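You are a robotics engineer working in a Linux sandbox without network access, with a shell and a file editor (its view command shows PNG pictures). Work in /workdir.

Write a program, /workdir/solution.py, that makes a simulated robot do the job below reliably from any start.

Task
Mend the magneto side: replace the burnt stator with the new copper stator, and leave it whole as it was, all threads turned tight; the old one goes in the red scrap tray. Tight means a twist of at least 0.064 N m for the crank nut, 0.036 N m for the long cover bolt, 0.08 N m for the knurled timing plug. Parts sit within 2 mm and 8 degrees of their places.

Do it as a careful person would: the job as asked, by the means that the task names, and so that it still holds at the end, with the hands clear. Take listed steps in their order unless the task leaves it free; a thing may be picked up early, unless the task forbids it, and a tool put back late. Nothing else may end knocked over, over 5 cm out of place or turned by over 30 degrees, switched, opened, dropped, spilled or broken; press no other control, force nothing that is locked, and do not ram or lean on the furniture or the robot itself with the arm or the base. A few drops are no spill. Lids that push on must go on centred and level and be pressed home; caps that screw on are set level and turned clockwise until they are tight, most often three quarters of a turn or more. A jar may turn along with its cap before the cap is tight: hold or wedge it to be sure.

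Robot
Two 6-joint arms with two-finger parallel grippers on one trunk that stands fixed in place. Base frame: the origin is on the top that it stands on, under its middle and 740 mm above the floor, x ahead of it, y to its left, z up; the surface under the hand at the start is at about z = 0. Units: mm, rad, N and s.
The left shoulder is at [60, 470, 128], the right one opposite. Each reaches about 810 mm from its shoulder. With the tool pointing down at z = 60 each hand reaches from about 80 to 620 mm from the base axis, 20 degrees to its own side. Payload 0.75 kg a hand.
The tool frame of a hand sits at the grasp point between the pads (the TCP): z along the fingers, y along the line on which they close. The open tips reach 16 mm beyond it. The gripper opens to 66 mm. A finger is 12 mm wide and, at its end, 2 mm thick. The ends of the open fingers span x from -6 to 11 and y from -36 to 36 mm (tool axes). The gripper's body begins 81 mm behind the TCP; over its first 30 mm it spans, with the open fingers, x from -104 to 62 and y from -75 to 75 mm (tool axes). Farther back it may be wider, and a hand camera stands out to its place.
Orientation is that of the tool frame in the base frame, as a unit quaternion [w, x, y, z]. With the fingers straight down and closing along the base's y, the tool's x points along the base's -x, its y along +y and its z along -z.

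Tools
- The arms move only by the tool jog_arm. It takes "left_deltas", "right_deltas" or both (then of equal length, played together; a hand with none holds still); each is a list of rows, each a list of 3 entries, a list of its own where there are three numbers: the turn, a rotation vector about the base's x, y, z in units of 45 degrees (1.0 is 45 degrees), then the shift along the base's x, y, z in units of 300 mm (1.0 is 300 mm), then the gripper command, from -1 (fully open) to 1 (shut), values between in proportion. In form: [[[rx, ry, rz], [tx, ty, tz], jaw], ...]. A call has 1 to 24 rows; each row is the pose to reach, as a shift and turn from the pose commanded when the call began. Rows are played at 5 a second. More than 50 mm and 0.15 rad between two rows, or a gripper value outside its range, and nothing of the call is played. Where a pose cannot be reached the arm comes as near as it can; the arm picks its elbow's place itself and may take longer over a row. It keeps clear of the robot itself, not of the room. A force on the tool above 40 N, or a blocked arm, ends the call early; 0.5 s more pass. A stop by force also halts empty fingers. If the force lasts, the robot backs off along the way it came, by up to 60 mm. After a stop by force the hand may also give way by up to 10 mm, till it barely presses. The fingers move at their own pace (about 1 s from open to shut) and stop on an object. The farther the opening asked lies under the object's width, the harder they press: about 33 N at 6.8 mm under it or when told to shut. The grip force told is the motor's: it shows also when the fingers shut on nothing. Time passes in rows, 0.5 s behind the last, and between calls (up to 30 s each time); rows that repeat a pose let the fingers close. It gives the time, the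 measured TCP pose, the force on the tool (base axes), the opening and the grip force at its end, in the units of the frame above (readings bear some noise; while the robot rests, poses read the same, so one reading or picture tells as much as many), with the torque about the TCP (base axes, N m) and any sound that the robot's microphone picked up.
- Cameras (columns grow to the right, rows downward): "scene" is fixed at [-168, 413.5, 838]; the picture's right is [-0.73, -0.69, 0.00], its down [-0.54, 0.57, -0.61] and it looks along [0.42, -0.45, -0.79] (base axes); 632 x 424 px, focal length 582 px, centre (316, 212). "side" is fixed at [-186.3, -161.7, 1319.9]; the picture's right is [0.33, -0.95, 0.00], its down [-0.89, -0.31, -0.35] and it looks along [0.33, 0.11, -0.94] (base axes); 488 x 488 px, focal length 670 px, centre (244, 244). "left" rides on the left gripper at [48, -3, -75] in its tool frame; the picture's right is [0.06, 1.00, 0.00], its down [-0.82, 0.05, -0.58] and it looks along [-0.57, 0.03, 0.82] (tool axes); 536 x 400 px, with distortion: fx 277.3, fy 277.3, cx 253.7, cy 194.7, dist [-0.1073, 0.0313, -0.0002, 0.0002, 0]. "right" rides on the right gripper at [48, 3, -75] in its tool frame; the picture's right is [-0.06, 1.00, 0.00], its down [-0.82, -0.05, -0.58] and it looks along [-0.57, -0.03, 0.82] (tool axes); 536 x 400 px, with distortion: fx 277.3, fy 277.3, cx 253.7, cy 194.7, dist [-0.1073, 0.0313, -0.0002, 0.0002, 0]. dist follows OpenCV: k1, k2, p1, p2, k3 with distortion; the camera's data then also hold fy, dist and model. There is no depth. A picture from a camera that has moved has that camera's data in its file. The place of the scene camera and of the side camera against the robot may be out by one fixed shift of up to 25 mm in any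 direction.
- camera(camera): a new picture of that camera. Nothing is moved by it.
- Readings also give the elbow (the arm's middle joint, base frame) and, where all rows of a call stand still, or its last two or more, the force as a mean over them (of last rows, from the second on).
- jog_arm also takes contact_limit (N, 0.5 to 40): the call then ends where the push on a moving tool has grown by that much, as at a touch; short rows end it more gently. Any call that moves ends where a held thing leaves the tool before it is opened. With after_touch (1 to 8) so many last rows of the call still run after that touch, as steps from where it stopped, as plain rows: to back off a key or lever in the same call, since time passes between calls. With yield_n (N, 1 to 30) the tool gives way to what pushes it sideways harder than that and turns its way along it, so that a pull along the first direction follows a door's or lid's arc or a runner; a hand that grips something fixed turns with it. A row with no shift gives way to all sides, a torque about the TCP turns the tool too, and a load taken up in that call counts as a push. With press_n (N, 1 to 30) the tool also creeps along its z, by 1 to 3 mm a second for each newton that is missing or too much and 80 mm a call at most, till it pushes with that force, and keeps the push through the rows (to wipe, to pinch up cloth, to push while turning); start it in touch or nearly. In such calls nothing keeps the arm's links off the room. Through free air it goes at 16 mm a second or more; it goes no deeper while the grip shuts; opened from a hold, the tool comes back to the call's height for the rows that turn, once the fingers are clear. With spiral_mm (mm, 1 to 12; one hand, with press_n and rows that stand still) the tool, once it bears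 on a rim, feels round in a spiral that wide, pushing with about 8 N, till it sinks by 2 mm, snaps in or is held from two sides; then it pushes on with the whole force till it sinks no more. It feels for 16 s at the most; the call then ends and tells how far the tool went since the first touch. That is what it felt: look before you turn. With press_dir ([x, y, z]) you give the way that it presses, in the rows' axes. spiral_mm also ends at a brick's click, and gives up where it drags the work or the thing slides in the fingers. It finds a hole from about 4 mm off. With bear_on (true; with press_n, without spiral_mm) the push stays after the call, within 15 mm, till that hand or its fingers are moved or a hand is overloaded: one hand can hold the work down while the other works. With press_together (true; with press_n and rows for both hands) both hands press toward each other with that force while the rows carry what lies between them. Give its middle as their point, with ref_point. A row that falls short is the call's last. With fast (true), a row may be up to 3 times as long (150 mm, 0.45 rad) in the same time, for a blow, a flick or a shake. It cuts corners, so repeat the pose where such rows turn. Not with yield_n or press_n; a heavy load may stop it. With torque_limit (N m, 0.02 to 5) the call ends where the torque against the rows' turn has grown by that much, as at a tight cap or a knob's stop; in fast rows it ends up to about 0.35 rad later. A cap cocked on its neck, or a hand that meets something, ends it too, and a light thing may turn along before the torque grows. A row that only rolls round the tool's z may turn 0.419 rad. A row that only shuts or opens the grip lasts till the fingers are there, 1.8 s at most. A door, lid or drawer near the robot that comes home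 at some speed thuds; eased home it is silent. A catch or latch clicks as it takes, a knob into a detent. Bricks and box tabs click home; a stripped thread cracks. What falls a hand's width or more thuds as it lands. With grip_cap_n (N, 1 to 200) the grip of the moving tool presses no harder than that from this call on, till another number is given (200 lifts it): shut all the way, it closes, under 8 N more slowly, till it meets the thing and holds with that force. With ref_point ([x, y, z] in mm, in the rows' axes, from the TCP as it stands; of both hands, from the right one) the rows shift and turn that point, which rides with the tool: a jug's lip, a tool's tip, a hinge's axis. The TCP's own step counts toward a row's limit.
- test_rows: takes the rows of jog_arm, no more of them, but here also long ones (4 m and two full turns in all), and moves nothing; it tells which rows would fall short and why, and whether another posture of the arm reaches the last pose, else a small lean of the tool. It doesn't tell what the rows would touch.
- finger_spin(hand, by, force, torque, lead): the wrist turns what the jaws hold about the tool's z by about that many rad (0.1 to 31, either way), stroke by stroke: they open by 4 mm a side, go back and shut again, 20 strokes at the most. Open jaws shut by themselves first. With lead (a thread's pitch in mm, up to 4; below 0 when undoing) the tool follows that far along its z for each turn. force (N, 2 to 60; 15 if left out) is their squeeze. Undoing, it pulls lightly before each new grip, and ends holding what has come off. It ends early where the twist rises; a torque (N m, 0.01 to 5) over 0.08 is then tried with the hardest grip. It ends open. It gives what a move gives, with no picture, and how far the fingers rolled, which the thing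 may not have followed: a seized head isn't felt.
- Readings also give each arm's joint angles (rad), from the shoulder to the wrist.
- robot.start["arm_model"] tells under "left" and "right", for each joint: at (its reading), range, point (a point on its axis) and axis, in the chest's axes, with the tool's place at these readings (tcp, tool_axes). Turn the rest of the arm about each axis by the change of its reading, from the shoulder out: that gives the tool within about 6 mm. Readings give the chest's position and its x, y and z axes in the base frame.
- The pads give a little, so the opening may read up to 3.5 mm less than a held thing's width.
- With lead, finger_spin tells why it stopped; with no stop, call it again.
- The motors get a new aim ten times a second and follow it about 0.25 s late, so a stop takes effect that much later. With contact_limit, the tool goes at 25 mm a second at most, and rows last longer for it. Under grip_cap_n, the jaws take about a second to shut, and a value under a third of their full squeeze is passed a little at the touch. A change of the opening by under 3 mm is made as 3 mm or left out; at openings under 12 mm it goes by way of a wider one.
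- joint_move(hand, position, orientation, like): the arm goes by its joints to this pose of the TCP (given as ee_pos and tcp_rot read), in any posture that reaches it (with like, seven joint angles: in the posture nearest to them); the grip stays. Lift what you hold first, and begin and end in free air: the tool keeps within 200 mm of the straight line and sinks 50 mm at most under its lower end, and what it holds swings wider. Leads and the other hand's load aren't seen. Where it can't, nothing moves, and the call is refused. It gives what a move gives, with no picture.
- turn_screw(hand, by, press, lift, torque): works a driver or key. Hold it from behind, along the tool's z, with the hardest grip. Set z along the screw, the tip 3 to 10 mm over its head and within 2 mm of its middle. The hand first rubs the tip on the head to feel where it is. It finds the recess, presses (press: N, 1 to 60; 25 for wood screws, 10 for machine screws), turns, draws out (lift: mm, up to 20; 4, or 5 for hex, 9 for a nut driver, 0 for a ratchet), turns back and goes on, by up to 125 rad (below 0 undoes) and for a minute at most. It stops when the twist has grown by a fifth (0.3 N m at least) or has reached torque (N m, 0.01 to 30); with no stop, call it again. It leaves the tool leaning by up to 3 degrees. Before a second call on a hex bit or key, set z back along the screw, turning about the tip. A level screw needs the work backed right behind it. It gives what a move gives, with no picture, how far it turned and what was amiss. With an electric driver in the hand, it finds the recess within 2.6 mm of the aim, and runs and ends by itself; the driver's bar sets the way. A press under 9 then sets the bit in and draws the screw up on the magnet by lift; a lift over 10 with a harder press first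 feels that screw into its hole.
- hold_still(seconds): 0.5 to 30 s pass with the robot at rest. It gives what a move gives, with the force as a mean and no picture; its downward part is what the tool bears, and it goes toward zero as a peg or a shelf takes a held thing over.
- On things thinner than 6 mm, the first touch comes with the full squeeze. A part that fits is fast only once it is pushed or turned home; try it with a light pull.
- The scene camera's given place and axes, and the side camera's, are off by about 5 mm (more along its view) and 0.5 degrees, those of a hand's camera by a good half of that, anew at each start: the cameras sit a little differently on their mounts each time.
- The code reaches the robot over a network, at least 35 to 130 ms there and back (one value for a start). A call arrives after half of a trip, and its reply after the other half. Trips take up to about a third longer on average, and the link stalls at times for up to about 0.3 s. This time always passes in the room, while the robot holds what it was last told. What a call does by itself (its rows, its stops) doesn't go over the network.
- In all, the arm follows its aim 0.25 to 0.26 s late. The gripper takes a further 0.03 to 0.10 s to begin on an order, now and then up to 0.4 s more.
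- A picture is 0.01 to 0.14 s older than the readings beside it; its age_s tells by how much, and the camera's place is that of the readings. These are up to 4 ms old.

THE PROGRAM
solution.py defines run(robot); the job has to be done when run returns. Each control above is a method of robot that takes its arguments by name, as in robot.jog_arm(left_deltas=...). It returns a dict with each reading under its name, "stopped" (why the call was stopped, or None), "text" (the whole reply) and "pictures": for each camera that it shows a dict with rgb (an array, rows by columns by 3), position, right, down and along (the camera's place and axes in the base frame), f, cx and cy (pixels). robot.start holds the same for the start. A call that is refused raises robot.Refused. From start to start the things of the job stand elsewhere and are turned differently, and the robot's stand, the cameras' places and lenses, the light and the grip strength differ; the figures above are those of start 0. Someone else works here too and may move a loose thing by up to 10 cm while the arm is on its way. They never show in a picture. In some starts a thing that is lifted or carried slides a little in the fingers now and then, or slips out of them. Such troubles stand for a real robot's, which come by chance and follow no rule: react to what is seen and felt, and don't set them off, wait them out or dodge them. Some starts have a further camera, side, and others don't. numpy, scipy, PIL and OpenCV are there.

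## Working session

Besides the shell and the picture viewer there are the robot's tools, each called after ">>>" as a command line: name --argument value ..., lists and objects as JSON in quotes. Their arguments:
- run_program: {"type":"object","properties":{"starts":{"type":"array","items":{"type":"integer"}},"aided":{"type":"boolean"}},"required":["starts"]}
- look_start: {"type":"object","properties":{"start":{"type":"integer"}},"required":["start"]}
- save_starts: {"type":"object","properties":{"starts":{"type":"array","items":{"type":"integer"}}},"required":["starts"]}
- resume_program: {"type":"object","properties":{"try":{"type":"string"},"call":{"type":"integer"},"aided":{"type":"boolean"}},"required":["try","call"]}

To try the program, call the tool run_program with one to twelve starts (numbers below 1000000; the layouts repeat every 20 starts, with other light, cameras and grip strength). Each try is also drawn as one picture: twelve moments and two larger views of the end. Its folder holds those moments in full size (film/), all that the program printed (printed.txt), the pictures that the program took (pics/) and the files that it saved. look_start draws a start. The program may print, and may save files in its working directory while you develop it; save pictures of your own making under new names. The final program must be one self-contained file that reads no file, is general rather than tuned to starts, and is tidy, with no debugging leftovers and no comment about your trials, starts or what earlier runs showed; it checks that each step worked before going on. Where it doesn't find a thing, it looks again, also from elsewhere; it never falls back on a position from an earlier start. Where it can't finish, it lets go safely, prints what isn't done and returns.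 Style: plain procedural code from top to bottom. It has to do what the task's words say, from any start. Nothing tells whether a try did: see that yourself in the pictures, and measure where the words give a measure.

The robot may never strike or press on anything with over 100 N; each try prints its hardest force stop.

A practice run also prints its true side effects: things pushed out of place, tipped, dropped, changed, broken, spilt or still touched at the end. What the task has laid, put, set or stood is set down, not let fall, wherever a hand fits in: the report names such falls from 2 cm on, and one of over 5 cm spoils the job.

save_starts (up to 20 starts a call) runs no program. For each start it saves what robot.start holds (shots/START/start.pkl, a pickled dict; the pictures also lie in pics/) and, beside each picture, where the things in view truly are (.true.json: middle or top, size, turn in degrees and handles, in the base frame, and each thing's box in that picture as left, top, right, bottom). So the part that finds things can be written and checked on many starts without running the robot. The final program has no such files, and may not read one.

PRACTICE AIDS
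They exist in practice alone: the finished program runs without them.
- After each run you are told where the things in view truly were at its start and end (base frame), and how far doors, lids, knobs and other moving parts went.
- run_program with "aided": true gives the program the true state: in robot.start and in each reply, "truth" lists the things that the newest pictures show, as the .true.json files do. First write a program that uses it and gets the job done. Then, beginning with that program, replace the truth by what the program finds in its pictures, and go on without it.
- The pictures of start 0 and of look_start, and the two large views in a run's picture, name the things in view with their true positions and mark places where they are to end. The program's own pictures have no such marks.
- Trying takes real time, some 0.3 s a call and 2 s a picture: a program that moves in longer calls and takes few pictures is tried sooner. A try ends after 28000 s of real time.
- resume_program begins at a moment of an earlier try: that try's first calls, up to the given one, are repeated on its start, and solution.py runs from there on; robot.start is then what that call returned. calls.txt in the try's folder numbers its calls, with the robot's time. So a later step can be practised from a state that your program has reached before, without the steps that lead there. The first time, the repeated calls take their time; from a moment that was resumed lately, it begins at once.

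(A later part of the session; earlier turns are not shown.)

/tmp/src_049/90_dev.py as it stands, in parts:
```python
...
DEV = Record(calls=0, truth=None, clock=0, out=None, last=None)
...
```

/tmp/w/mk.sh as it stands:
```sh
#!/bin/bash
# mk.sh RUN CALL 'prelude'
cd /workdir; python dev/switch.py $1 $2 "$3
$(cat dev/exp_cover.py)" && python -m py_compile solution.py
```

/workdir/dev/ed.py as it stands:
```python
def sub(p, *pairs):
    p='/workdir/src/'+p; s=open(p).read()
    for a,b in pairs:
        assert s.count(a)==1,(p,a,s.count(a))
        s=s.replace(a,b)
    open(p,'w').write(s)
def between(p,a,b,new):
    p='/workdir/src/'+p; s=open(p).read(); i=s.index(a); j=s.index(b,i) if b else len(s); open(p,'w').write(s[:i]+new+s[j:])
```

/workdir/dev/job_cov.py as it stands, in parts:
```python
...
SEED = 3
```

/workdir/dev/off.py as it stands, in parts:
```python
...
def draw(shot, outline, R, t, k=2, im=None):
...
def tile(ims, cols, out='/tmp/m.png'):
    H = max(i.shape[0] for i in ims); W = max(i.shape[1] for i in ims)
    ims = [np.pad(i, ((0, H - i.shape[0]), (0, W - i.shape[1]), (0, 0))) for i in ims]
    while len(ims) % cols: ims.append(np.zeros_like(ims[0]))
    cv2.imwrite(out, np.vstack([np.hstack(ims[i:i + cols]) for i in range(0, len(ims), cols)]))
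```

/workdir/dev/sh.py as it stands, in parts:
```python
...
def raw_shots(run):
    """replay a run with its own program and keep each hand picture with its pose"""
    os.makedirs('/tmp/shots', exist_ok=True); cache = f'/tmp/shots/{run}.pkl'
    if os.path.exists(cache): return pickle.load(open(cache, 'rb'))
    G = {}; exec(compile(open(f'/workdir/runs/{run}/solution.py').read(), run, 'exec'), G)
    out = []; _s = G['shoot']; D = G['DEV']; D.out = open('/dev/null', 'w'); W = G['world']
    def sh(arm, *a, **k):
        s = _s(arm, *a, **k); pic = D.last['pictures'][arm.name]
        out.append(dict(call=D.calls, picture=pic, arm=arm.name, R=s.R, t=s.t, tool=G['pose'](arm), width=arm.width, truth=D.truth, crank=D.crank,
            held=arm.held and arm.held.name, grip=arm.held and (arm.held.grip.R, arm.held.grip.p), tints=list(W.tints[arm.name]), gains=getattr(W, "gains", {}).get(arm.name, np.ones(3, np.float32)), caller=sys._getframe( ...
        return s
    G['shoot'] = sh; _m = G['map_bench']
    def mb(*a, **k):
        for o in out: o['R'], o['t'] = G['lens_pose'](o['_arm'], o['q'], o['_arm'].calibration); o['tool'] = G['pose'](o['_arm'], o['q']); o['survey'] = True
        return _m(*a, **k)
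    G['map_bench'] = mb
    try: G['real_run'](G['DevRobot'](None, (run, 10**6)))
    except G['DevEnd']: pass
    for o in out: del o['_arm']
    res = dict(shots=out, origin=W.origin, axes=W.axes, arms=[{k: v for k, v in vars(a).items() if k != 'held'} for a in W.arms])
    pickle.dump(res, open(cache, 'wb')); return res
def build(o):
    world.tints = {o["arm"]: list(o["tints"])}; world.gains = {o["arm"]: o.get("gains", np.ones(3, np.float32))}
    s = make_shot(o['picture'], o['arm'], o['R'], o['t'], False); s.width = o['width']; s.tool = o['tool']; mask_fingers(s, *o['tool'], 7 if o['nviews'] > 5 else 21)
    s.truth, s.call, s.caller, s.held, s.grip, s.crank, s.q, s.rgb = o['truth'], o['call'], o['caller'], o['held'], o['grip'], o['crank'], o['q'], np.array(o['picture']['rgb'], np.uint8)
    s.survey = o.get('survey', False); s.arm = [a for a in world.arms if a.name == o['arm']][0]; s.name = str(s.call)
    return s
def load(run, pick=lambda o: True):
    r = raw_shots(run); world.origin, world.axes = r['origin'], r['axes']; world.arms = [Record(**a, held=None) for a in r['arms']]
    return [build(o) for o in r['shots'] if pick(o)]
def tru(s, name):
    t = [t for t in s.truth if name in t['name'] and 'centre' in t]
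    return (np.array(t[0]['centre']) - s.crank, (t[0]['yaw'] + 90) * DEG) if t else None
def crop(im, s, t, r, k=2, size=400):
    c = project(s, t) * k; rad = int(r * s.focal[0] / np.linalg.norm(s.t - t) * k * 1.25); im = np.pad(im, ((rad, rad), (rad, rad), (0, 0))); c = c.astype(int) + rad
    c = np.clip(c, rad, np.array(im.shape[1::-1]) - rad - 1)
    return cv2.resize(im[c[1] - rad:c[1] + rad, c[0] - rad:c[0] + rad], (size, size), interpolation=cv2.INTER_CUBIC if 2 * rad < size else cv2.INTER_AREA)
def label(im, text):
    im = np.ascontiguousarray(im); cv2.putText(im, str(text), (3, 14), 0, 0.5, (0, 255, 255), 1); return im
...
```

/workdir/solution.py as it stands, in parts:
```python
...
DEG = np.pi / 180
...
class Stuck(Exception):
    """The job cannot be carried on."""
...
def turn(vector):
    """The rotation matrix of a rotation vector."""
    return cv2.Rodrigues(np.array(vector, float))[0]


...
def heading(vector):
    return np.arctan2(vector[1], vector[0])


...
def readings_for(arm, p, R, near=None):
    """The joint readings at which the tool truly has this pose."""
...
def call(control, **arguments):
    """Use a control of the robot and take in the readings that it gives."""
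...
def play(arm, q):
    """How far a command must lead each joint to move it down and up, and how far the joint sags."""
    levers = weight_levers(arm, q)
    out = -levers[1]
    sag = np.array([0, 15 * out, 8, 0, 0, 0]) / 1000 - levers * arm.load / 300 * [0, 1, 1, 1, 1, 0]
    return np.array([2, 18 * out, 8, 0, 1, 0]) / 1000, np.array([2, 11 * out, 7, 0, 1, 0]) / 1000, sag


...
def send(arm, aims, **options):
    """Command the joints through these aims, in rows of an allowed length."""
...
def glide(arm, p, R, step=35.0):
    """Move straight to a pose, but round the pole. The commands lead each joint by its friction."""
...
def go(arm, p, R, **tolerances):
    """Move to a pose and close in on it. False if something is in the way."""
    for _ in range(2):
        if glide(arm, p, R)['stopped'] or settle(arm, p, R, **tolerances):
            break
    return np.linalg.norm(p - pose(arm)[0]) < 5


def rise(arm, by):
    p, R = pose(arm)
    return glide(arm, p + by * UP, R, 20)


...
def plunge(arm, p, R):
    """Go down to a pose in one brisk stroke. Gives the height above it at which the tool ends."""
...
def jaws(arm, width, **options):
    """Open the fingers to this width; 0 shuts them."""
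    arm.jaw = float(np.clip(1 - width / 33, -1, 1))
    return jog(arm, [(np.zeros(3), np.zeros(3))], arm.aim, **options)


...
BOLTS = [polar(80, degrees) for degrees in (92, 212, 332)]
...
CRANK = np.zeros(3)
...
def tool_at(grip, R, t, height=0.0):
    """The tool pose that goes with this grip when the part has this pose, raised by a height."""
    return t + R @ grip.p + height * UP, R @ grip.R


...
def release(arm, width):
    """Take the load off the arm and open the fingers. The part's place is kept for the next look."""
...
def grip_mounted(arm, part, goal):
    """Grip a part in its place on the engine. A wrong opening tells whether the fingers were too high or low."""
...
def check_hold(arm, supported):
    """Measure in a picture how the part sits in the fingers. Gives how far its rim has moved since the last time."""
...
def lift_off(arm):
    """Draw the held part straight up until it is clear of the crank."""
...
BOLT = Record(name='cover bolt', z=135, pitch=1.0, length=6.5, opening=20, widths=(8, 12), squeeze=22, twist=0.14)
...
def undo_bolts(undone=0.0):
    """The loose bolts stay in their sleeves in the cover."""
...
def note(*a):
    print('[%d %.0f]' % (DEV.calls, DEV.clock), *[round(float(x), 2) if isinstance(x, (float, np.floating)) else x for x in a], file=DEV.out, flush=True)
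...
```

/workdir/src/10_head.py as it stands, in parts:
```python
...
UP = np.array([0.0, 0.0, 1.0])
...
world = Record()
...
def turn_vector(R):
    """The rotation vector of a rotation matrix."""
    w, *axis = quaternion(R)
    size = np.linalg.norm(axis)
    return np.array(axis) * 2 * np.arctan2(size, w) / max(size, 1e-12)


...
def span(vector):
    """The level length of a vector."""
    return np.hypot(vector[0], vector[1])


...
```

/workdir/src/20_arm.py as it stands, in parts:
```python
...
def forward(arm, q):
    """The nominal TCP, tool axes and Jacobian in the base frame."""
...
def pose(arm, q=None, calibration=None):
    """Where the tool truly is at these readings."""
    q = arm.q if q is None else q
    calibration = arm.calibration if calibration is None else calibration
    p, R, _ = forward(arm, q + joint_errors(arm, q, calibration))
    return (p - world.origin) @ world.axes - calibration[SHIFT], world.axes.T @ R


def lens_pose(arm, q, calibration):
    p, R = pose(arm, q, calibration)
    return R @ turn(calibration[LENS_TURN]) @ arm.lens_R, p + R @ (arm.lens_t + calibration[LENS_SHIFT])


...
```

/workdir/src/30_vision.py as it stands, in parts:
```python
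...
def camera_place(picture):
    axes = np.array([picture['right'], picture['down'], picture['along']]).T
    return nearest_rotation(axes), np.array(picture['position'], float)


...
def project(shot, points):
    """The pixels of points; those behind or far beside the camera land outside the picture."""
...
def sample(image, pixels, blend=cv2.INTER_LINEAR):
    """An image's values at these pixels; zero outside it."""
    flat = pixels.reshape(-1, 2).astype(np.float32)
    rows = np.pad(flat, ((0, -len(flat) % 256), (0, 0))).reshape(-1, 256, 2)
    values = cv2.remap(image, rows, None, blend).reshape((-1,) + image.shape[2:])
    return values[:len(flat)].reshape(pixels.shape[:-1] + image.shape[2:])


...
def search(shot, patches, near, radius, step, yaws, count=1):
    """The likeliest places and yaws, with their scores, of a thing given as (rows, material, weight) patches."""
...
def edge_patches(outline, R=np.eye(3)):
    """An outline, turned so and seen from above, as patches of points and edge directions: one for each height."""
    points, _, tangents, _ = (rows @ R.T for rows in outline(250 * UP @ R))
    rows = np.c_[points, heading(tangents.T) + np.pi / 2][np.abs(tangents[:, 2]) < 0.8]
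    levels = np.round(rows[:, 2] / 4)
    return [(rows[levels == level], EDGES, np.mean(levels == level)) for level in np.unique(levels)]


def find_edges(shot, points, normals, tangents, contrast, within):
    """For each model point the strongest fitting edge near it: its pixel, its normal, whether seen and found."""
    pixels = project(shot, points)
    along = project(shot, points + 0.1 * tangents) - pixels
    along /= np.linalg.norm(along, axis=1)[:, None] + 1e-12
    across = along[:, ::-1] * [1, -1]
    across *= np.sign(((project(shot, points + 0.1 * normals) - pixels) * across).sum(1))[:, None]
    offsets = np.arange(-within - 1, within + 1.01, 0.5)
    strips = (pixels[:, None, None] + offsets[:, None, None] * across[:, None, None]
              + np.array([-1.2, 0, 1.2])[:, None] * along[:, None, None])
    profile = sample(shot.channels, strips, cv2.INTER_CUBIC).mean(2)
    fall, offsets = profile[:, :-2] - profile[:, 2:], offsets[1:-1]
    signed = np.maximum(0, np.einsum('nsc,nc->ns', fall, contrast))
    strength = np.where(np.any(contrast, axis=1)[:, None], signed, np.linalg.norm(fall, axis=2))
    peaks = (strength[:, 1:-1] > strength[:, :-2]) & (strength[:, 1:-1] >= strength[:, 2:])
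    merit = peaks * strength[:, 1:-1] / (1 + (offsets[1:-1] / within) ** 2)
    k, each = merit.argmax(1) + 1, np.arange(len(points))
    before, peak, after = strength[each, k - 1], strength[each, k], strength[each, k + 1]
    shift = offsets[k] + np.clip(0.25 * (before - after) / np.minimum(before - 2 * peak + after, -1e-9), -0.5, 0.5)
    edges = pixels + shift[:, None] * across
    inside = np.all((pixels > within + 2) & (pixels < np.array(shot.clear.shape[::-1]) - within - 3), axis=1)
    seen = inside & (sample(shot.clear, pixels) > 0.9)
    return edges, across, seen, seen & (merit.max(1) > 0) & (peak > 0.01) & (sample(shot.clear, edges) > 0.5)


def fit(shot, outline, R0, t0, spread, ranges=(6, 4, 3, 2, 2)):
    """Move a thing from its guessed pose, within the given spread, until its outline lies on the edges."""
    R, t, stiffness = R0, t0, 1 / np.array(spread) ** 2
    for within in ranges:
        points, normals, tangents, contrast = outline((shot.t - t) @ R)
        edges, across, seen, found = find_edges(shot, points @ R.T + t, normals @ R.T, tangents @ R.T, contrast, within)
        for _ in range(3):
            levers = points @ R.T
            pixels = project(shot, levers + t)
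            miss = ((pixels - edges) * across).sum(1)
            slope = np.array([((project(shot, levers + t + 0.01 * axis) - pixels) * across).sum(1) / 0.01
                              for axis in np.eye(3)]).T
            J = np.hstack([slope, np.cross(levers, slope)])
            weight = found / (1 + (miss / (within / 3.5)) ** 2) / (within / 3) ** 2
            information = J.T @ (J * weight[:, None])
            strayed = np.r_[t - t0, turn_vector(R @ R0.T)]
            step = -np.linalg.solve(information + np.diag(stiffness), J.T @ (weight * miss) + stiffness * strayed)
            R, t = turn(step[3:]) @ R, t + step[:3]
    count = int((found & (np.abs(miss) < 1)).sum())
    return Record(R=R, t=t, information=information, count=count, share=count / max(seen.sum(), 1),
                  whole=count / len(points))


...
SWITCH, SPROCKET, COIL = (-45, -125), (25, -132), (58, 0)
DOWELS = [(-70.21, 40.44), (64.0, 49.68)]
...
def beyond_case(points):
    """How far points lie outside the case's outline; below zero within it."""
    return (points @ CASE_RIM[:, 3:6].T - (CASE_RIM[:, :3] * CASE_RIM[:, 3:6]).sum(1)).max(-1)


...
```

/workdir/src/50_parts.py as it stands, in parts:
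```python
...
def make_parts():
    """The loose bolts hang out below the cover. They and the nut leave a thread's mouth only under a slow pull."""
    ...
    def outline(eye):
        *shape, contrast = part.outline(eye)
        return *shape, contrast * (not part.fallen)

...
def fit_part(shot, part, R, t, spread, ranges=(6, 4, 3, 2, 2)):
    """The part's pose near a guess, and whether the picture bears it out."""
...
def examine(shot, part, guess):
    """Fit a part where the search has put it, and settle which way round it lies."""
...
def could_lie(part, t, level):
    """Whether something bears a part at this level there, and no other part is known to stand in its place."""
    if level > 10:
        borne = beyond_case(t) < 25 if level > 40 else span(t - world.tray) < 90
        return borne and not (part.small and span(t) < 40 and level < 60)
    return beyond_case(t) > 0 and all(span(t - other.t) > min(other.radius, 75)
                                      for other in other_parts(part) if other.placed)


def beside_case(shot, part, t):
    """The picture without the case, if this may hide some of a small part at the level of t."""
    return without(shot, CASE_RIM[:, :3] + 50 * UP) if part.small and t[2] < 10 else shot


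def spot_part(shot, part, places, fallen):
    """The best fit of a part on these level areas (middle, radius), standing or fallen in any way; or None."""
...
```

```bash
cd /workdir; cat > dev/fin.py <<'E'
exec(open('/workdir/dev/sh.py').read())
def final_shot(run, n, like, width=66.0):
    """a picture of a final build's run, with the calibration of a dev run on the same start"""
    r = raw_shots(like); world.origin, world.axes = r['origin'], r['axes']; world.arms = [Record(**a, held=None) for a in r['arms']]
    f = glob.glob(f'/workdir/runs/{run}/pics/{n:03d}_*.png')[0]; name = f.split('_')[-1][:-4]
    pic = json.load(open(f[:-3] + 'json')); pic['rgb'] = cv2.imread(f)[:, :, ::-1]
    arm = [a for a in world.arms if a.name == name][0]
    Rc, tc = camera_place(pic); R = Rc @ arm.lens_R.T; p = tc - R @ arm.lens_t
    q = arm.q.copy(); scale = np.array([1 / 300] * 3 + [1] * 3)
    for _ in range(200):
        at, axes, J = forward(arm, q); miss, J = np.r_[p - at, turn_vector(R @ axes.T)] * scale, J * scale[:, None]
        step = np.linalg.solve(J.T @ J + 1e-6 * np.eye(6), J.T @ miss); q = q + step * min(1, 0.2 / max(np.abs(step).max(), 1e-9))
    arm.q = q; o = dict([o for o in r['shots'] if o['arm'] == name][-1]); o['R'], o['t'] = lens_pose(arm, q, arm.calibration)
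    o.update(picture=pic, tool=pose(arm), width=width, q=q, call=n)
    return build(o)
E
cat > /tmp/w/t1.py <<'E'
exec(open('/workdir/dev/fin.py').read())
world.parts = make_parts(); W = world.parts.washer; world.tray=np.array([0,150,0.])
for p in vars(world.parts).values(): p.placed=False
ims=[]
for n in (608,621,624,628):
    s = final_shot('059_start2007', n, '067_start2007')
    print(n, s.t)
    f = spot_part(s, W, [(np.array([10,-240,0.]),260)], False)
    v = beside_case(s, W, np.zeros(3))
    for g in search(v, edge_patches(W.outline), np.array([10,-190,0.]), 40, 1.25, [0], 2):
        e = examine(v, W, g); print('   local', g.t, g.score, beyond_case(g.t), e.t, e.share, e.whole, e.good)
        if n in (621,624) and len(ims) < 4: ims.append(crop(draw(v, W.outline, e.R, e.t, 4), s, e.t, 30, 4))
tile(ims, 4)
E
python /tmp/w/t1.py
```

```text
Trying again, because the washer left the fingers.
The stator is replaced and the engine is whole again.
608 [ -15.77 -276.48  148.23]
[0 0]  guess washer [  12.2  -238.68   -1.72] 0.0 t 0 1.0 1.0 56 True
[0 0]  guess washer [  60.04 -267.11   -2.55] -0.0 t 0 0.29 0.29 16 False
   local [  36.25 -172.5     0.  ] 0.3020767569541931 -1.303375431086124 [  41.91 -167.49    0.67] 0.125 0.125 False
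   local [  47.5  -168.75    0.  ] 0.2441239356994629 -4.212280730570768 [  46.83 -167.32   -0.37] 0.14285714285714285 0.14285714285714285 False
621 [ -25.76 -288.44  237.4 ]
[0 0]  guess washer [   1.27 -186.51   -0.43] -0.0 t 0 0.38 0.38 21 False
[0 0]  guess washer [  59.64 -266.87   -1.55] 0.0 t 0 0.3 0.3 17 False
   local [   1.25 -187.5     0.  ] 0.5004527568817139 11.070782463316931 [   1.27 -186.51   -0.43] 0.375 0.375 False
   local [  46.25 -175.      0.  ] 0.18978050351142883 1.928333987383013 [  46.26 -168.29    0.4 ] 0.19642857142857142 0.19642857142857142 False
624 [ -36.24 -178.1   295.89]
[0 0]  guess washer [  59.4  -269.29   -0.62] 0.0 t 0 0.32 0.32 18 False
[0 0]  guess washer [   2.01 -188.52   -0.18] 0.0 t 0 0.14 0.12 7 False
   local [   2.5 -190.     0. ] 0.4604960083961487 13.656272272379738 [   2.01 -188.52   -0.18] 0.14 0.125 False
   local [ -18.75 -168.75    0.  ] 0.15285354852676392 -8.665017720414454 [ -16.71 -169.19    0.14] 0.6666666666666666 0.14285714285714285 False
628 [  82.21 -272.26  294.66]
[0 0]  guess washer [  57.77 -268.39   -0.02] 0.0 t 0 0.32 0.32 18 False
[0 0]  guess washer [  -0.95 -187.91   -0.29] -0.0 t 0 0.2 0.2 11 False
   local [   0.  -187.5    0. ] 0.46098676323890686 10.978465376258896 [  -0.95 -187.91   -0.29] 0.19642857142857142 0.19642857142857142 False
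   local [  48.75 -156.25    0.  ] 0.16631151735782623 -16.585827253536394 [  49.49 -154.11    0.34] 0.16216216216216217 0.10714285714285714 False
```

View /tmp/m.png

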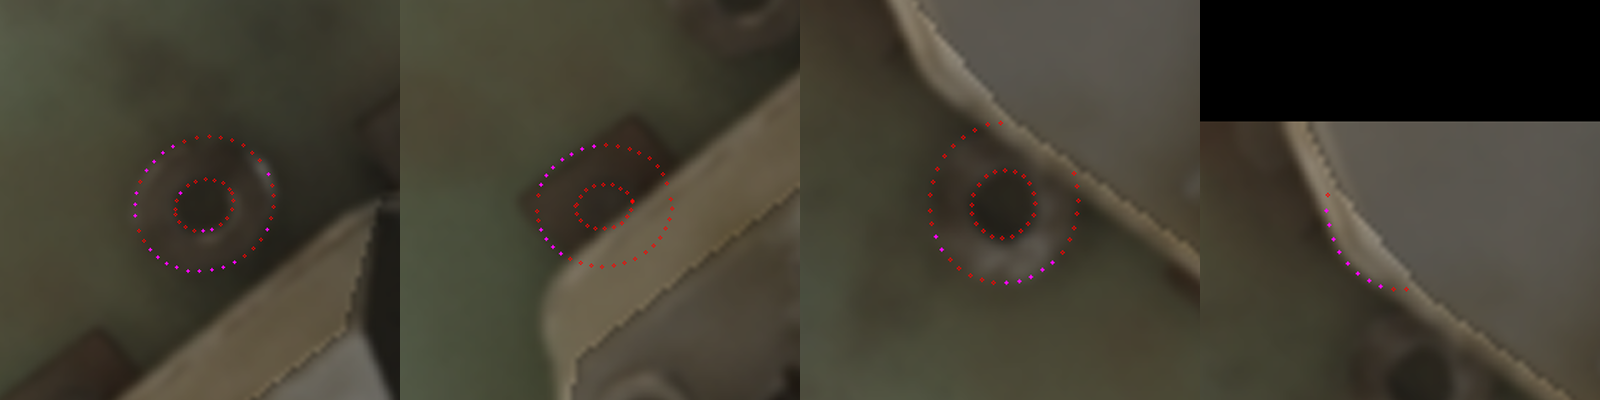

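```bash
cd /workdir; ls /tmp/shots | wc -l; ls /tmp/shots | tr '\n' ' ' | cut -c1-1500; du -sh /tmp/shots; ls runs | awk -F_ '{print $1}' | uniq -c | tail -32 | tr '\n' ';'; df -h /tmp /workdir | tail -2
```

```text
49
034_start16.pkl 034_start2.pkl 034_start3.pkl 035_start100.pkl 035_start101.pkl 035_start104.pkl 035_start106.pkl 035_start107.pkl 035_start111.pkl 036_start109.pkl 036_start114.pkl 036_start117.pkl 036_start120.pkl 037_start101.pkl 037_start104.pkl 037_start106.pkl 037_start113.pkl 037_start114.pkl 037_start117.pkl 037_start118.pkl 038_start104.pkl 038_start117.pkl 039_start211.pkl 040_start200.pkl 040_start202.pkl 040_start203.pkl 040_start205.pkl 040_start207.pkl 040_start210.pkl 040_start212.pkl 040_start215.pkl 040_start216.pkl 040_start219.pkl 041_start200.pkl 041_start203.pkl 047_start317.pkl 056_start1006.pkl 056_start402.pkl 056_start403.pkl 056_start404.pkl 056_start405.pkl 056_start409.pkl 056_start410.pkl 056_start411.pkl 056_start412.pkl 056_start414.pkl 056_start415.pkl 056_start418.pkl 067_start2007.pkl 
2.3G	/tmp/shots
      1 031;      1 032;      3 033;      3 034;      6 035;     12 036;      8 037;      8 038;     12 039;     10 040;      4 041;      6 042;      6 043;      6 044;      2 045;      2 046;     12 047;      1 048;     12 049;      3 050;     12 056;     12 057;      1 058;     12 059;      1 060;      1 061;      1 062;      1 063;      1 064;      1 065;      1 066;      3 067;/dev/vda        252G   18G   64G  23% /
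/dev/vda        252G   18G   64G  23% /
```

```bash
cd /workdir; cat > /tmp/w/t2.py <<'E'
exec(open('/workdir/dev/fin.py').read())
world.parts = make_parts(); W = world.parts.washer; world.tray=np.array([0,150,0.])
for p in vars(world.parts).values(): p.placed=False
for n,at in ((608,(12.2,-238.7,-1.7)),(621,(1.3,-186.5,0)),(624,(2,-188.5,0)),(628,(-1,-187.9,0))):
    s = final_shot('059_start2007', n, '067_start2007'); t=np.array(at)
    P,N,T,C = W.outline(s.t-t)
    a,b = sample(s.channels, project(s,P+t-1.5*N)), sample(s.channels, project(s,P+t+1.5*N))
    print(n,'lum', sample(s.channels,project(s,t[None]))[0], 'outer diff', (a-b)[:36].mean(0)*100, (a-b)[:36].std(0)*100, 'inner', (a-b)[36:].mean(0)*100, (a-b)[36:].std(0)*100)
    for gain in (1,1.5,2,3,5):
        v = beside_case(s, W, np.zeros(3)); v.channels = v.channels*gain
        out=[]
        for fallen in (False,True):
            W.fallen=fallen
            e = fit_part(v, W, I3, t, [5,5,2,1e-3,1e-3,0.1]); out.append((round(e.share,2), round(e.whole,2), np.round(e.t-t,1)))
        W.fallen=False
        print('   gain',gain,out)
E
python /tmp/w/t2.py
```

```text
608 lum [ 0.26 -0.01  0.05] outer diff [ 4.83  5.34 -0.71] [3.55 1.1  0.53] inner [-10.39  -5.55  -0.19] [3.42 0.76 0.88]
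   gain 1 [(np.float64(1.0), 1.0, array([ 0.,  0., -0.])), (np.float64(0.82), 0.82, array([-0.1,  0.5, -1.6]))]
   gain 1.5 [(np.float64(1.0), 1.0, array([ 0.,  0., -0.])), (np.float64(0.82), 0.82, array([-0.1,  0.5, -1.6]))]
   gain 2 [(np.float64(1.0), 1.0, array([ 0.,  0., -0.])), (np.float64(0.82), 0.82, array([-0.1,  0.5, -1.6]))]
   gain 3 [(np.float64(1.0), 1.0, array([ 0.,  0., -0.])), (np.float64(0.82), 0.82, array([-0.1,  0.5, -1.6]))]
   gain 5 [(np.float64(1.0), 1.0, array([0., 0., 0.])), (np.float64(0.82), 0.82, array([-0.1,  0.5, -1.6]))]
621 lum [0.14 0.02 0.04] outer diff [1.24 2.25 0.01] [2.83 0.38 0.61] inner [-5.66 -1.84 -1.02] [2.52 0.44 0.34]
   gain 1 [(np.float64(0.38), 0.38, array([-0. , -0.1, -0.3])), (np.float64(0.93), 0.93, array([ 0.1,  0. , -0.6]))]
   gain 1.5 [(np.float64(0.86), 0.86, array([ 0.1,  0.2, -1. ])), (np.float64(0.96), 0.96, array([ 0.1, -0. , -0.5]))]
   gain 2 [(np.float64(0.91), 0.91, array([ 0.2,  0.3, -1.1])), (np.float64(0.96), 0.96, array([ 0.1, -0. , -0.5]))]
   gain 3 [(np.float64(0.91), 0.91, array([ 0.2,  0.3, -1.1])), (np.float64(0.96), 0.96, array([ 0.1, -0. , -0.5]))]
   gain 5 [(np.float64(0.91), 0.91, array([ 0.2,  0.3, -1.1])), (np.float64(0.96), 0.96, array([ 0.1, -0. , -0.5]))]
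624 lum [0.14 0.02 0.04] outer diff [-0.89  1.22 -0.54] [6.33 0.91 0.87] inner [-8.59 -1.62 -1.05] [3.03 0.51 0.51]
   gain 1 [(np.float64(0.16), 0.14, array([-0. ,  0. , -0.1])), (np.float64(0.82), 0.73, array([ 0.1, -0.1, -1.3]))]
   gain 1.5 [(np.float64(0.84), 0.75, array([ 0.5, -0.2, -0.8])), (np.float64(0.84), 0.75, array([ 0.2, -0.1, -1.4]))]
   gain 2 [(np.float64(0.9), 0.8, array([ 0.5, -0.2, -0.7])), (np.float64(0.84), 0.75, array([ 0.2, -0.1, -1.4]))]
   gain 3 [(np.float64(0.9), 0.8, array([ 0.5, -0.2, -0.7])), (np.float64(0.84), 0.75, array([ 0.2, -0.1, -1.4]))]
   gain 5 [(np.float64(0.92), 0.82, array([ 0.5, -0.2, -0.9])), (np.float64(0.84), 0.75, array([ 0.2, -0.1, -1.4]))]
628 lum [0.16 0.01 0.04] outer diff [ 0.42  1.54 -0.18] [2.33 0.46 0.49] inner [-3.05 -1.69 -0.73] [2.01 0.46 0.4 ]
   gain 1 [(np.float64(0.18), 0.18, array([-0.2, -0.3, -0.2])), (np.float64(0.86), 0.86, array([ 1.7,  0.4, -0.9]))]
   gain 1.5 [(np.float64(0.88), 0.88, array([ 0.7,  0.5, -1.5])), (np.float64(0.96), 0.96, array([ 1.7,  0.3, -0.7]))]
   gain 2 [(np.float64(0.95), 0.95, array([ 0.6,  0.5, -1.3])), (np.float64(0.96), 0.96, array([ 1.7,  0.3, -0.7]))]
   gain 3 [(np.float64(0.95), 0.95, array([ 0.6,  0.5, -1.3])), (np.float64(0.96), 0.96, array([ 1.7,  0.3, -0.7]))]
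   gain 5 [(np.float64(0.95), 0.95, array([ 0.6,  0.5, -1.3])), (np.float64(0.96), 0.96, array([ 1.7,  0.3, -0.7]))]
```

```bash
cd /workdir; cp -r src /tmp/src_059; cat > /tmp/w/t3.py <<'E'
exec(open('/workdir/dev/sh.py').read())
DEV.out=open('/dev/null','w')
src=open('/workdir/src/30_vision.py').read()
a=src.index('def find_edges'); b=src.index('def fit(')
old_fe=find_edges
exec(src[a:b].replace('(peak > 0.01)','(peak > np.clip(0.03 * profile[..., 0].mean(1), 0.004, 0.01))')); new_fe=find_edges
runs=[os.path.basename(f)[:-4] for f in sorted(glob.glob('/tmp/shots/0[456]*.pkl'))][int(sys.argv[1])::2]
for run in runs:
    S=load(run, lambda o: o['caller']=='look_at' and o['truth'] and not o['held'])
    world.parts=make_parts(); world.tray=np.array([900,900,0.])
    for s in S[:16]:
        for name in ('washer','nut'):
            part=getattr(world.parts,name); T=tru(s,name); res=[]
            axis=s.R@np.array([0,-0.3,1]); c=s.t-axis*s.t[2]/axis[2]
            for fe in (old_fe,new_fe):
                find_edges=fe
                f=spot_part(s,part,[(c,200)],False)
                res.append('-' if not f else 'TP' if T and span(f.t-T[0])<8 else 'FP')
            if res!=['-','-'] or (T and T[0][2]<12): print(run,s.call,name,*res, f and (np.round(f.t),round(f.share,2),round(f.whole,2)), T and np.round(T[0]),flush=True)
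E
(timeout 560 python /tmp/w/t3.py 0 > /tmp/w/o0.txt 2>&1 & timeout 560 python /tmp/w/t3.py 1 > /tmp/w/o1.txt 2>&1; wait); cat /tmp/w/o[01].txt | awk '{print $3,$4,$5}' | sort | uniq -c; grep -h "FP\|- TP\|TP -" /tmp/w/o[01].txt | head -30; tail -qn1 /tmp/w/o[01].txt
```

```text
     51 nut - -
      1 nut FP FP
     48 nut TP TP
     24 washer - -
      3 washer FP FP
     41 washer TP TP
056_start411 274 nut FP FP (array([ 163., -437.,   -0.]), np.float64(0.84), 0.84) None
040_start202 385 washer FP FP (array([-85.,  80.,  -1.]), np.float64(1.0), 1.0) [ 0.  0. 96.]
040_start202 401 washer FP FP (array([-83.,  82.,  -2.]), np.float64(0.77), 0.77) None
040_start202 429 washer FP FP (array([-85.,  78.,  -1.]), np.float64(0.98), 0.98) None
056_start418 583 nut TP TP (array([-170., -149.,   -1.]), np.float64(0.95), 0.95) [-171. -149.    6.]
067_start2007 607 nut TP TP (array([-245., -223.,   -1.]), np.float64(0.95), 0.95) [-245. -225.    6.]
```

```bash
cd /workdir; cat > /tmp/w/t4.py <<'E'
exec(open('/workdir/dev/sh.py').read())
world.parts=make_parts(); ims=[]
for run,c,name,t in (('056_start411',274,'nut',(163,-437,0)),('040_start202',385,'washer',(-85,80,-1)),('040_start202',429,'washer',(-85,78,-1))):
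    s=load(run,lambda o:o['call']==c)[0]; t=np.array(t,float)
    ims.append(label(crop(cv2.resize(s.rgb[:,:,::-1],None,fx=4,fy=4,interpolation=cv2.INTER_CUBIC),s,t,50,4),f'{run} {c}'))
tile(ims,3)
E
python /tmp/w/t4.py; grep -h "washer - -" /tmp/w/o[01].txt | head -30 | cut -c1-80 | paste - - 
```

```text
041_start200 643 washer - - None [-142.  198.    2.]	056_start402 424 washer - - None [-171.  142.    2.]
056_start402 461 washer - - None [-171.  142.    2.]	056_start402 469 washer - - None [-171.  142.    2.]
056_start404 417 washer - - None [-155.  129.    2.]	056_start409 492 washer - - None [155. 284.   2.]
056_start409 529 washer - - None [155. 284.   2.]	056_start411 412 washer - - None [ 111. -234.    2.]
056_start414 481 washer - - None [-194.   94.    2.]	056_start418 428 washer - - None [  -6. -244.    2.]
040_start219 663 washer - - None [76. 90.  2.]	040_start219 664 washer - - None [76. 90.  2.]
040_start219 672 washer - - None [76. 90.  2.]	056_start403 389 washer - - None [ 115. -224.    2.]
056_start403 425 washer - - None [ 115. -224.    2.]	056_start405 414 washer - - None [-119.  139.    2.]
056_start410 498 washer - - None [-194. -100.    2.]	056_start412 446 washer - - None [-191.  -93.    2.]
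056_start412 462 washer - - None [-191.  -93.    2.]	056_start412 510 washer - - None [-191.  -93.    2.]
056_start415 438 washer - - None [-195.  125.    2.]	056_start415 482 washer - - None [-195.  125.    2.]
067_start2007 433 washer - - None [  13. -239.    2.]	067_start2007 473 washer - - None [  13. -239.    2.]
```

View /tmp/m.png

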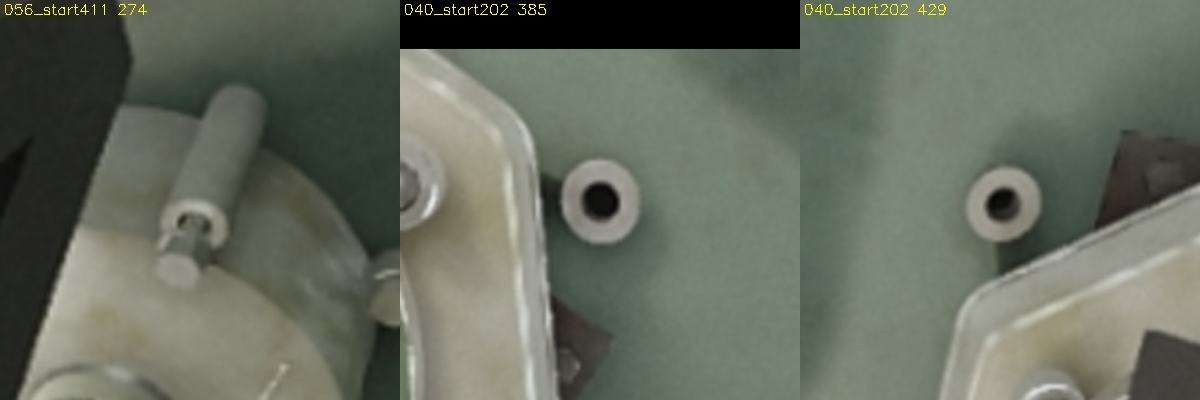

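```bash
cd /workdir; cat > /tmp/w/t4.py <<'E'
exec(open('/workdir/dev/sh.py').read())
world.parts=make_parts(); ims=[]; t=np.array((-85,80,0.))
for run in ('040_start202','056_start411','056_start402','056_start404','056_start405','056_start409','056_start410','056_start412','056_start414','067_start2007'):
    S=load(run,lambda o:o['nviews']>5 and not o['held'])
    S=[s for s in S if sample(s.clear,project(s,t[None]))[0]>0.9]
    s=max(S,key=lambda s:(s.t-t)@np.array([-0.6,0.8,0])/np.linalg.norm(s.t-t))
    ims.append(label(crop(cv2.resize(s.rgb[:,:,::-1],None,fx=4,fy=4,interpolation=cv2.INTER_CUBIC),s,t,60,4,300),f'{run} {s.call}'))
tile(ims,5)
E
python /tmp/w/t4.py; grep -i washer runs/040_start202/log.txt | head -20 | cut -c1-150
```

```text
[48 64] spots left 1.08 washer [-120.  135.] cover [220. 205.] flywheel [-230.  160.] nut [-110.  215.]
```

View /tmp/m.png

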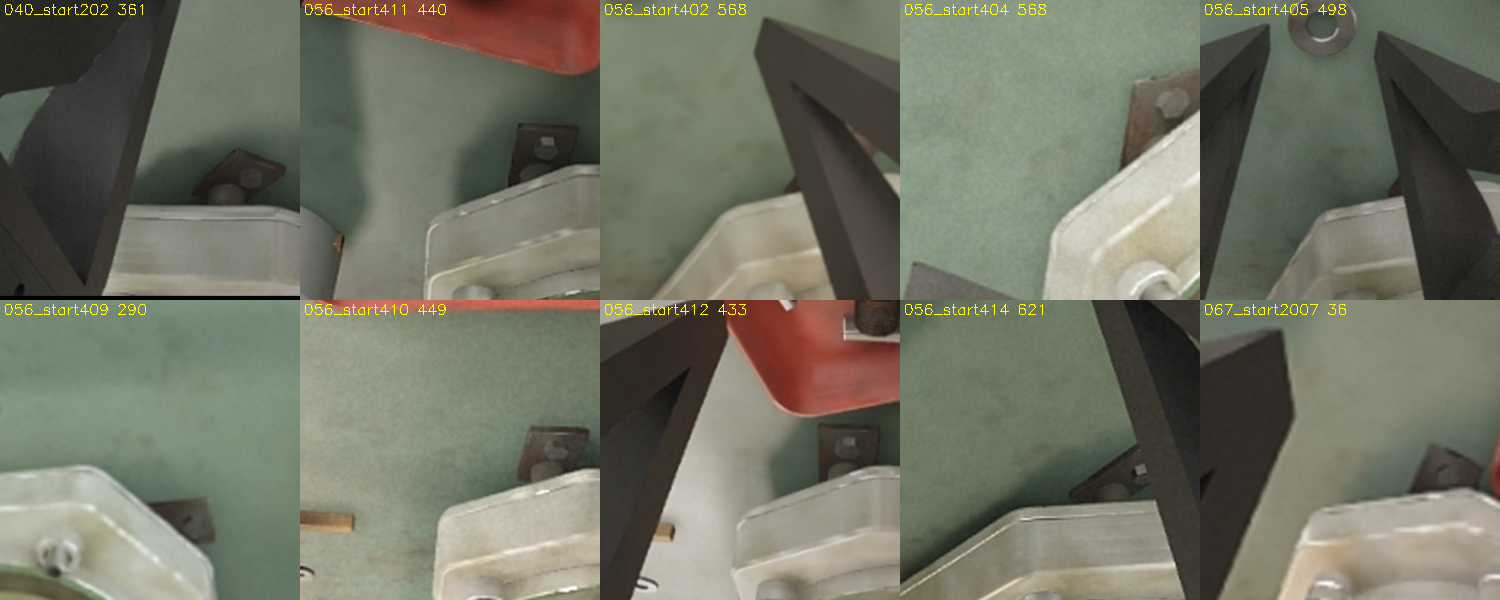

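```bash
cd /workdir; python - <<'E'
exec(open('dev/ed.py').read())
sub('30_vision.py',("""    return edges, across, seen, seen & (merit.max(1) > 0) & (peak > 0.01) & (sample(shot.clear, edges) > 0.5)""",
"""    strong = (merit.max(1) > 0) & (peak > np.clip(0.03 * profile[..., 0].mean(1), 0.004, 0.01))
    return edges, across, seen, seen & strong & (sample(shot.clear, edges) > 0.5)"""))
E
ls runs/059_start2007/pics | grep png | sort -n | awk -F_ '$1>700 && $1<860{printf "%s ", $1}'; echo
cat > /tmp/w/t5.py <<'E'
exec(open('/workdir/dev/fin.py').read())
world.parts = make_parts(); W = world.parts.washer; world.tray=np.array([0,150,0.])
ims=[]
for n in map(int,sys.argv[1:]):
    s = final_shot('059_start2007', n, '067_start2007')
    print(n, s.t)
    f = spot_part(s, W, [(50.5*UP,62)], True)
    if f: ims.append(label(crop(draw(s, W.outline, f.R, f.t, 4), s, f.t, 40, 4),n))
if ims: tile(ims, 4)
E
python /tmp/w/t5.py 740 744 751 757 762 772 782
```

```text
704 731 733 736 740 744 749 751 754 757 762 767 769 772 776 782 810 816 819 822 825 829 857 
740 [-16.73 -48.78 246.56]
[0 0]  guess washer [62.89  7.74 55.38] 87.8 t 27 0.62 0.62 35 True
744 [ 44.56 -75.74 181.54]
[0 0]  guess washer [59.5  -0.62 52.7 ] 0.4 t 21 0.54 0.54 30 False
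[0 0]  guess washer [58.84 -2.46 55.58] -27.7 t 33 0.45 0.45 25 False
751 [ -4.9   37.14 353.82]
[0 0]  guess washer [58.51 -3.87 55.78] 50.0 t 32 0.71 0.71 40 True
[0 0]  guess washer [60.81 -4.63 51.04] -74.0 t 9 0.64 0.64 36 True
757 [-17.83 -49.96 248.16]
[0 0]  guess washer [63.09  7.7  55.78] 88.9 t 27 0.61 0.61 34 True
762 [115.59 -36.96 192.43]
[0 0]  guess washer [59.83 50.02 56.06] 112.1 t 40 0.5 0.5 28 False
[0 0]  guess washer [59.5  54.4  51.21] 135.6 t 12 0.41 0.41 23 False
772 [130.87 -27.59 356.29]
782 [130.19 -15.43 191.15]
[0 0]  guess washer [63.36 49.3  57.01] -30.2 t 19 0.64 0.64 36 True
[0 0]  guess washer [59.69 50.75 51.03] 135.0 t 6 0.54 0.54 30 False
```

```bash
cd /workdir; python - <<'E'
exec(open('dev/ed.py').read())
sub('50_parts.py',("""        return borne and not (part.small and span(t) < 40 and level < 60)""",
"""        taken = (span(t) < 40 and level < 60) or any(span(t[:2] - at) < 13 for at in (COIL, *DOWELS))
        return borne and not (part.small and taken)"""))
E
python /tmp/w/t5.py 740 744 751 757 762 772 782 | grep -c True; cat /tmp/w/cov.py; python /tmp/w/cov.py 056 057 067 | head -60
```

```text
0
import glob,re,sys,numpy as np
for pre in sys.argv[1:]:
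    out=[]
    for f in sorted(glob.glob(f'/workdir/runs/{pre}*/log.txt')):
        L=open(f).read().split('\n'); s=''
        for i,l in enumerate(L):
            if ' over cover' in l:
                m=re.search(r'T\[(-?\d+), (-?\d+), (-?\d+)\] y(-?\d+) t(\d+)',l); nxt=[x for x in L[i+1:i+4] if 'rests cover' in x or 'LOST' in x]
                h=nxt[0].split('cover')[1].split()[0] if nxt else '?'
                s+=' (%d,%d y%s t%s h%s)'%(int(m[1])+1,int(m[2])-9,m[4],m[5],h) if m else ' (? h%s)'%h
        if s: out.append(f.split('start')[1].split('/')[0]+s)
    print(pre,' | '.join(out))
056 1006 (0,0 y0 t1 h8.2) (0,0 y0 t0 h0.0) | 402 (0,0 y0 t0 h-0.1) | 403 (0,-1 y0 t0 h0.0) | 404 (0,0 y0 t0 h0.1) | 405 (0,-1 y0 t0 h0.4) | 409 (0,0 y0 t0 h0.2) | 410 (0,-1 y0 t0 h0.0) | 411 (0,0 y0 t0 h4.8) (0,-1 y0 t1 h-0.0) | 412 (1,-1 y0 t0 h-0.0) | 414 (0,-1 y0 t0 h1.7) | 415 (0,0 y0 t0 h-0.0) | 418 (-1,0 y1 t0 h0.7)
057 410 (0,0 y0 t0 h1.3) | 500 (0,-1 y0 t1 h0.3) | 501 (0,0 y1 t0 h0.2) | 502 (1,-1 y0 t0 h-0.2) | 503 (0,0 y0 t0 h-0.1) | 505 (0,0 y0 t0 h-0.0) | 506 (0,-1 y0 t0 h5.6) (0,0 y0 t0 h0.2) | 507 (0,0 y0 t0 h0.4) | 508 (0,-1 y1 t0 h1.5) | 509 (0,-1 y1 t0 h0.3) | 510 (0,0 y0 t1 h0.0)
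067 2000 (0,0 y0 t0 h-0.1) | 2004 (0,-1 y1 t1 h0.1) | 2007 (0,0 y0 t1 h0.0)
```

```bash
cd /workdir; cat > dev/exp_cover.py <<'E'
arm, part = world.arm, world.parts.cover
def state():
    r = call('camera', camera='scene'); T = r['truth']
    if sum('bolt' in t['name'] for t in T) < 3: T = T + call('camera', camera=arm.name)['truth']
    out, tilt = {}, None
    for t in T:
        if 'domed' in t['name']: tilt = (int(t['tilt']), int(t['yaw'] + 90))
        if 'bolt' in t['name'] or 'plug' in t['name']:
            c = np.array(t['centre']) - DEV.crank
            ref = min(BOLTS, key=lambda b: span(c - b)) if 'bolt' in t['name'] else CRANK
            out[int(heading(ref) / DEG % 360)] = c - ref
    b = np.array([out[k] for k in sorted(out)])
    return Record(b=b, text=' '.join('%d,%d,%d' % tuple(np.rint(x)) for x in b) + ' t%s y%s' % (tilt or '??'), gone=any(span(x) > 15 for x in b))
def regrip():
    for attempt in range(3):
        release(arm, 66); rise(arm, 30); part.mounted = True
        try:
            if attempt:
                world.outline = closed_engine_outline; undo_bolts(BOLT.length - 1)
            world.outline = closed_engine_outline
            grip_mounted(arm, part, (np.eye(3), part.seat)); lift_off(arm); return
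        except (Lost, Stuck) as e: note('regrip failed', e)
    raise Stuck('regrip')
def soft(cap):
    def f(arm, p, R):
        jaws(arm, 0, grip_cap_n=cap)
        try: return plunge(arm, p, R)
        finally:
            if arm.held and arm.width > 20: jaws(arm, 0, grip_cap_n=200)
    return f
def drop(at):
    def f(arm, p, R):
        if at < 15: glide(arm, p + at * UP, R)
        h = pose(arm)[0][2] - p[2]; release(arm, 46); return 100 + h
    return f
def gentle(arm, p, R):
    end = readings_for(arm, p - 1 * UP, R); down, up, sag = play(arm, end)
    lead = np.where(end > arm.q, up, -down) * (np.abs(end - arm.q) > 0.001)
    send(arm, [end + lead - sag] * 3 + [end + lead / 2 - sag])
    return pose(arm)[0][2] - p[2]
DOWN_BY = dict(plunge=plunge, soft8=soft(8), soft12=soft(12), drop15=drop(15), drop12=drop(12), gentle=gentle, **globals().get('MORE', {}))
rng = np.random.default_rng(SEED)
for k in range(COUNT):
  offset = np.r_[rng.normal(0, SIGMA, 2), 0]; w = rng.normal(0, SIGMA * 0.6, 3) * DEG
  for mode in MODES:
    try:
        ch = check_hold(arm, False)
        if ch > 5: note('hold changed', ch)
        at = lambda h: tool_at(part.grip, turn(w), part.seat + offset, h)
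        go(arm, *at(23), within=1.2, height_within=3.0)
        go(arm, *at(15), within=0.6, height_within=2.5)
        s0 = state(); n0 = DEV.calls
        try: h = DOWN_BY[mode](arm, *at(0))
        except Lost: h = -99
        s1 = state()
        note('EXP', mode, np.round(offset[:2], 1), np.round(w / DEG, 1), 'h', round(h, 1), s0.text, '>', s1.text)
        if s1.gone: note('GONE'); raise Stuck('gone')
        if h == -99 or not arm.held or h > 3: regrip(); continue
        lift_off(arm)
    except Lost:
        note('regrip'); regrip()
E
for r in 067_start2004 067_start2000 057_start506 056_start411; do grep -B3 "over cover" runs/$r/log.txt | head -4 | cut -c1-130; done
/tmp/w/mk.sh 067_start2004 $(grep "hold cover" runs/067_start2004/log.txt | tail -1 | sed 's/\[\([0-9]*\).*/\1/') 'SEED=1;SIGMA=1.0;COUNT=12;MODES=["drop12","soft8","gentle","plunge"]'; grep -n "^RESUME" solution.py
```

```text
[698 1128] shut cover 27.7 [109.59 402.94  85.15] T[108, 413, 34] y0 t0
[699 1128]  hold cover [0.39 0.07 0.25] [-0.    0.02 -0.1 ] 0.93 0.49 T[108, 413, 34] y0 t0
[703 1136]  hold cover [0.06 0.03 0.13] [0.04 0.19 0.5 ] 0.84 0.44 T[-2, 9, 164] y0 t0
[711 1147]  over cover [  1.51  -1.56 162.74] T[-1, 8, 111] y1 t1
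[652 1112] shut cover 27.9 [ 48.09 373.6   85.06] T[46, 384, 34] y0 t0
[653 1112]  hold cover [ 0.66 -0.06 -0.09] [-0.    0.04  0.1 ] 0.78 0.38 T[46, 384, 34] y0 t0
[657 1120]  hold cover [ 0.11 -0.05 -0.06] [0.21 0.33 0.1 ] 0.76 0.37 T[-1, 9, 163] y0 t0
[663 1128]  over cover [  1.46  -1.29 161.44] T[-1, 9, 110] y0 t0
[675 1074] shut cover 28.5 [ 174.17 -473.27   85.61] T[169, -466, 34] y1 t0
[676 1074]  hold cover [ 0.07  0.2  -0.46] [ 0.   -0.02 -0.2 ] 0.91 0.48 T[169, -466, 34] y1 t0
[681 1084]  hold cover [-0.15  0.06 -0.21] [-0.15 -0.09  0.1 ] 0.95 0.5 T[-2, 9, 166] y0 t1
[691 1098]  over cover [  1.54   0.6  161.02] T[-1, 8, 111] y0 t0
[718 1167] shut cover 27.8 [ 166.13 -480.65   85.1 ] T[163, -472, 34] y0 t0
[719 1167]  hold cover [ 0.29  0.03 -0.23] [-0.    0.02  0.  ] 0.88 0.44 T[163, -472, 34] y0 t0
[723 1175]  hold cover [-0.05  0.05  0.01] [-0.04  0.04 -0.2 ] 0.79 0.39 T[-1, 10, 164] y0 t0
[728 1182]  over cover [  1.8   -0.12 157.31] T[-1, 9, 106] y0 t0
2003:RESUME = ('067_start2004', 703)
```

>>> resume_program --try "067_start2004" --call 703 --aided true

```text
start 2004: the program ran to its end; ended at 1355 s after 138 calls; force stops 0; side effects: mag plug is still touched; mag plug does not stay where it was left; mag bolt does not stay where it was left; mag cover does not stay where it was left; picture: runs/068_start2004/film.png
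truly, at the start (base frame, mm): small sprocket middle [220.0, -72.0, 69.0], turned -90.0 degrees; domed magneto cover middle [194.0, 69.0, 94.0], turned -90.0 degrees; neutral switch middle [150.0, -65.0, 64.0], turned -90.0 degrees; copper stator middle [178.0, -201.0, 8.0], turned 177.0 degrees; sprocket collar middle [220.0, -72.0, 81.0], turned -90.0 degrees; long cover bolt middle [266.0, 22.0, 88.0], turned -90.0 degrees; long cover bolt middle [192.0, 140.0, 88.0], turned -90.0 degrees; long cover bolt middle [127.0, 18.0, 88.0], turned -90.0 degrees; knurled timing plug middle [195.0, 60.0, 130.0], turned -90.0 degrees; mag scrap top [188.0, 295.0, 4.0], turned -95.0 degrees; leaflet middle [489.0, 122.0, 133.0], turned -86.0 degrees; red scrap tray middle [188.0, 295.0, 11.0], turned -95.0 degrees
truly, at the end (base frame, mm): small sprocket middle [220.0, -72.0, 69.0], turned -90.0 degrees; domed magneto cover middle [196.0, 51.0, 99.0], turned -90.0 degrees; neutral switch middle [150.0, -65.0, 64.0], turned -90.0 degrees; copper stator middle [195.0, 60.0, 66.0], turned -90.0 degrees; sprocket collar middle [220.0, -72.0, 81.0], turned -90.0 degrees; long cover bolt middle [267.0, 4.0, 87.0], turned 28.0 degrees; long cover bolt middle [195.0, 122.0, 100.0], turned 140.0 degrees; long cover bolt middle [129.0, 1.0, 87.0], turned -116.0 degrees; knurled timing plug middle [197.0, 39.0, 133.0], turned -90.0 degrees; burnt stator middle [193.0, 290.0, 12.0], turned -90.0 degrees; mag scrap top [188.0, 295.0, 4.0], turned -95.0 degrees; red scrap tray middle [188.0, 295.0, 11.0], turned -95.0 degrees; leaflet middle [489.0, 122.0, 133.0], turned -86.0 degrees
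CRASH ^^^^^^^^^^^^^^^^^^^^^^^^^^^^^^^^^^^^^^^^^^^^^^^^^^^^^^^^^^^^^^^^^^^^^^^^^^^^^^^^^^^^^^^^^^^^^^^^^^^^^^^^^^^^^^^^^^^^^^^^^^^^^^^^^^^^^^^^^^^^^^^^^^^^^^^^^^^^^^^^^^^^^^^^^^^^^^^^^^^^^^^^^^^^^^^^^^^^^^^^^^^^^^^^^^^^^^^^^^^^^^^^^^^^^^^^^^^^
  File "<string>", line 58, in <module>
<run_path>.Stuck: gone
```

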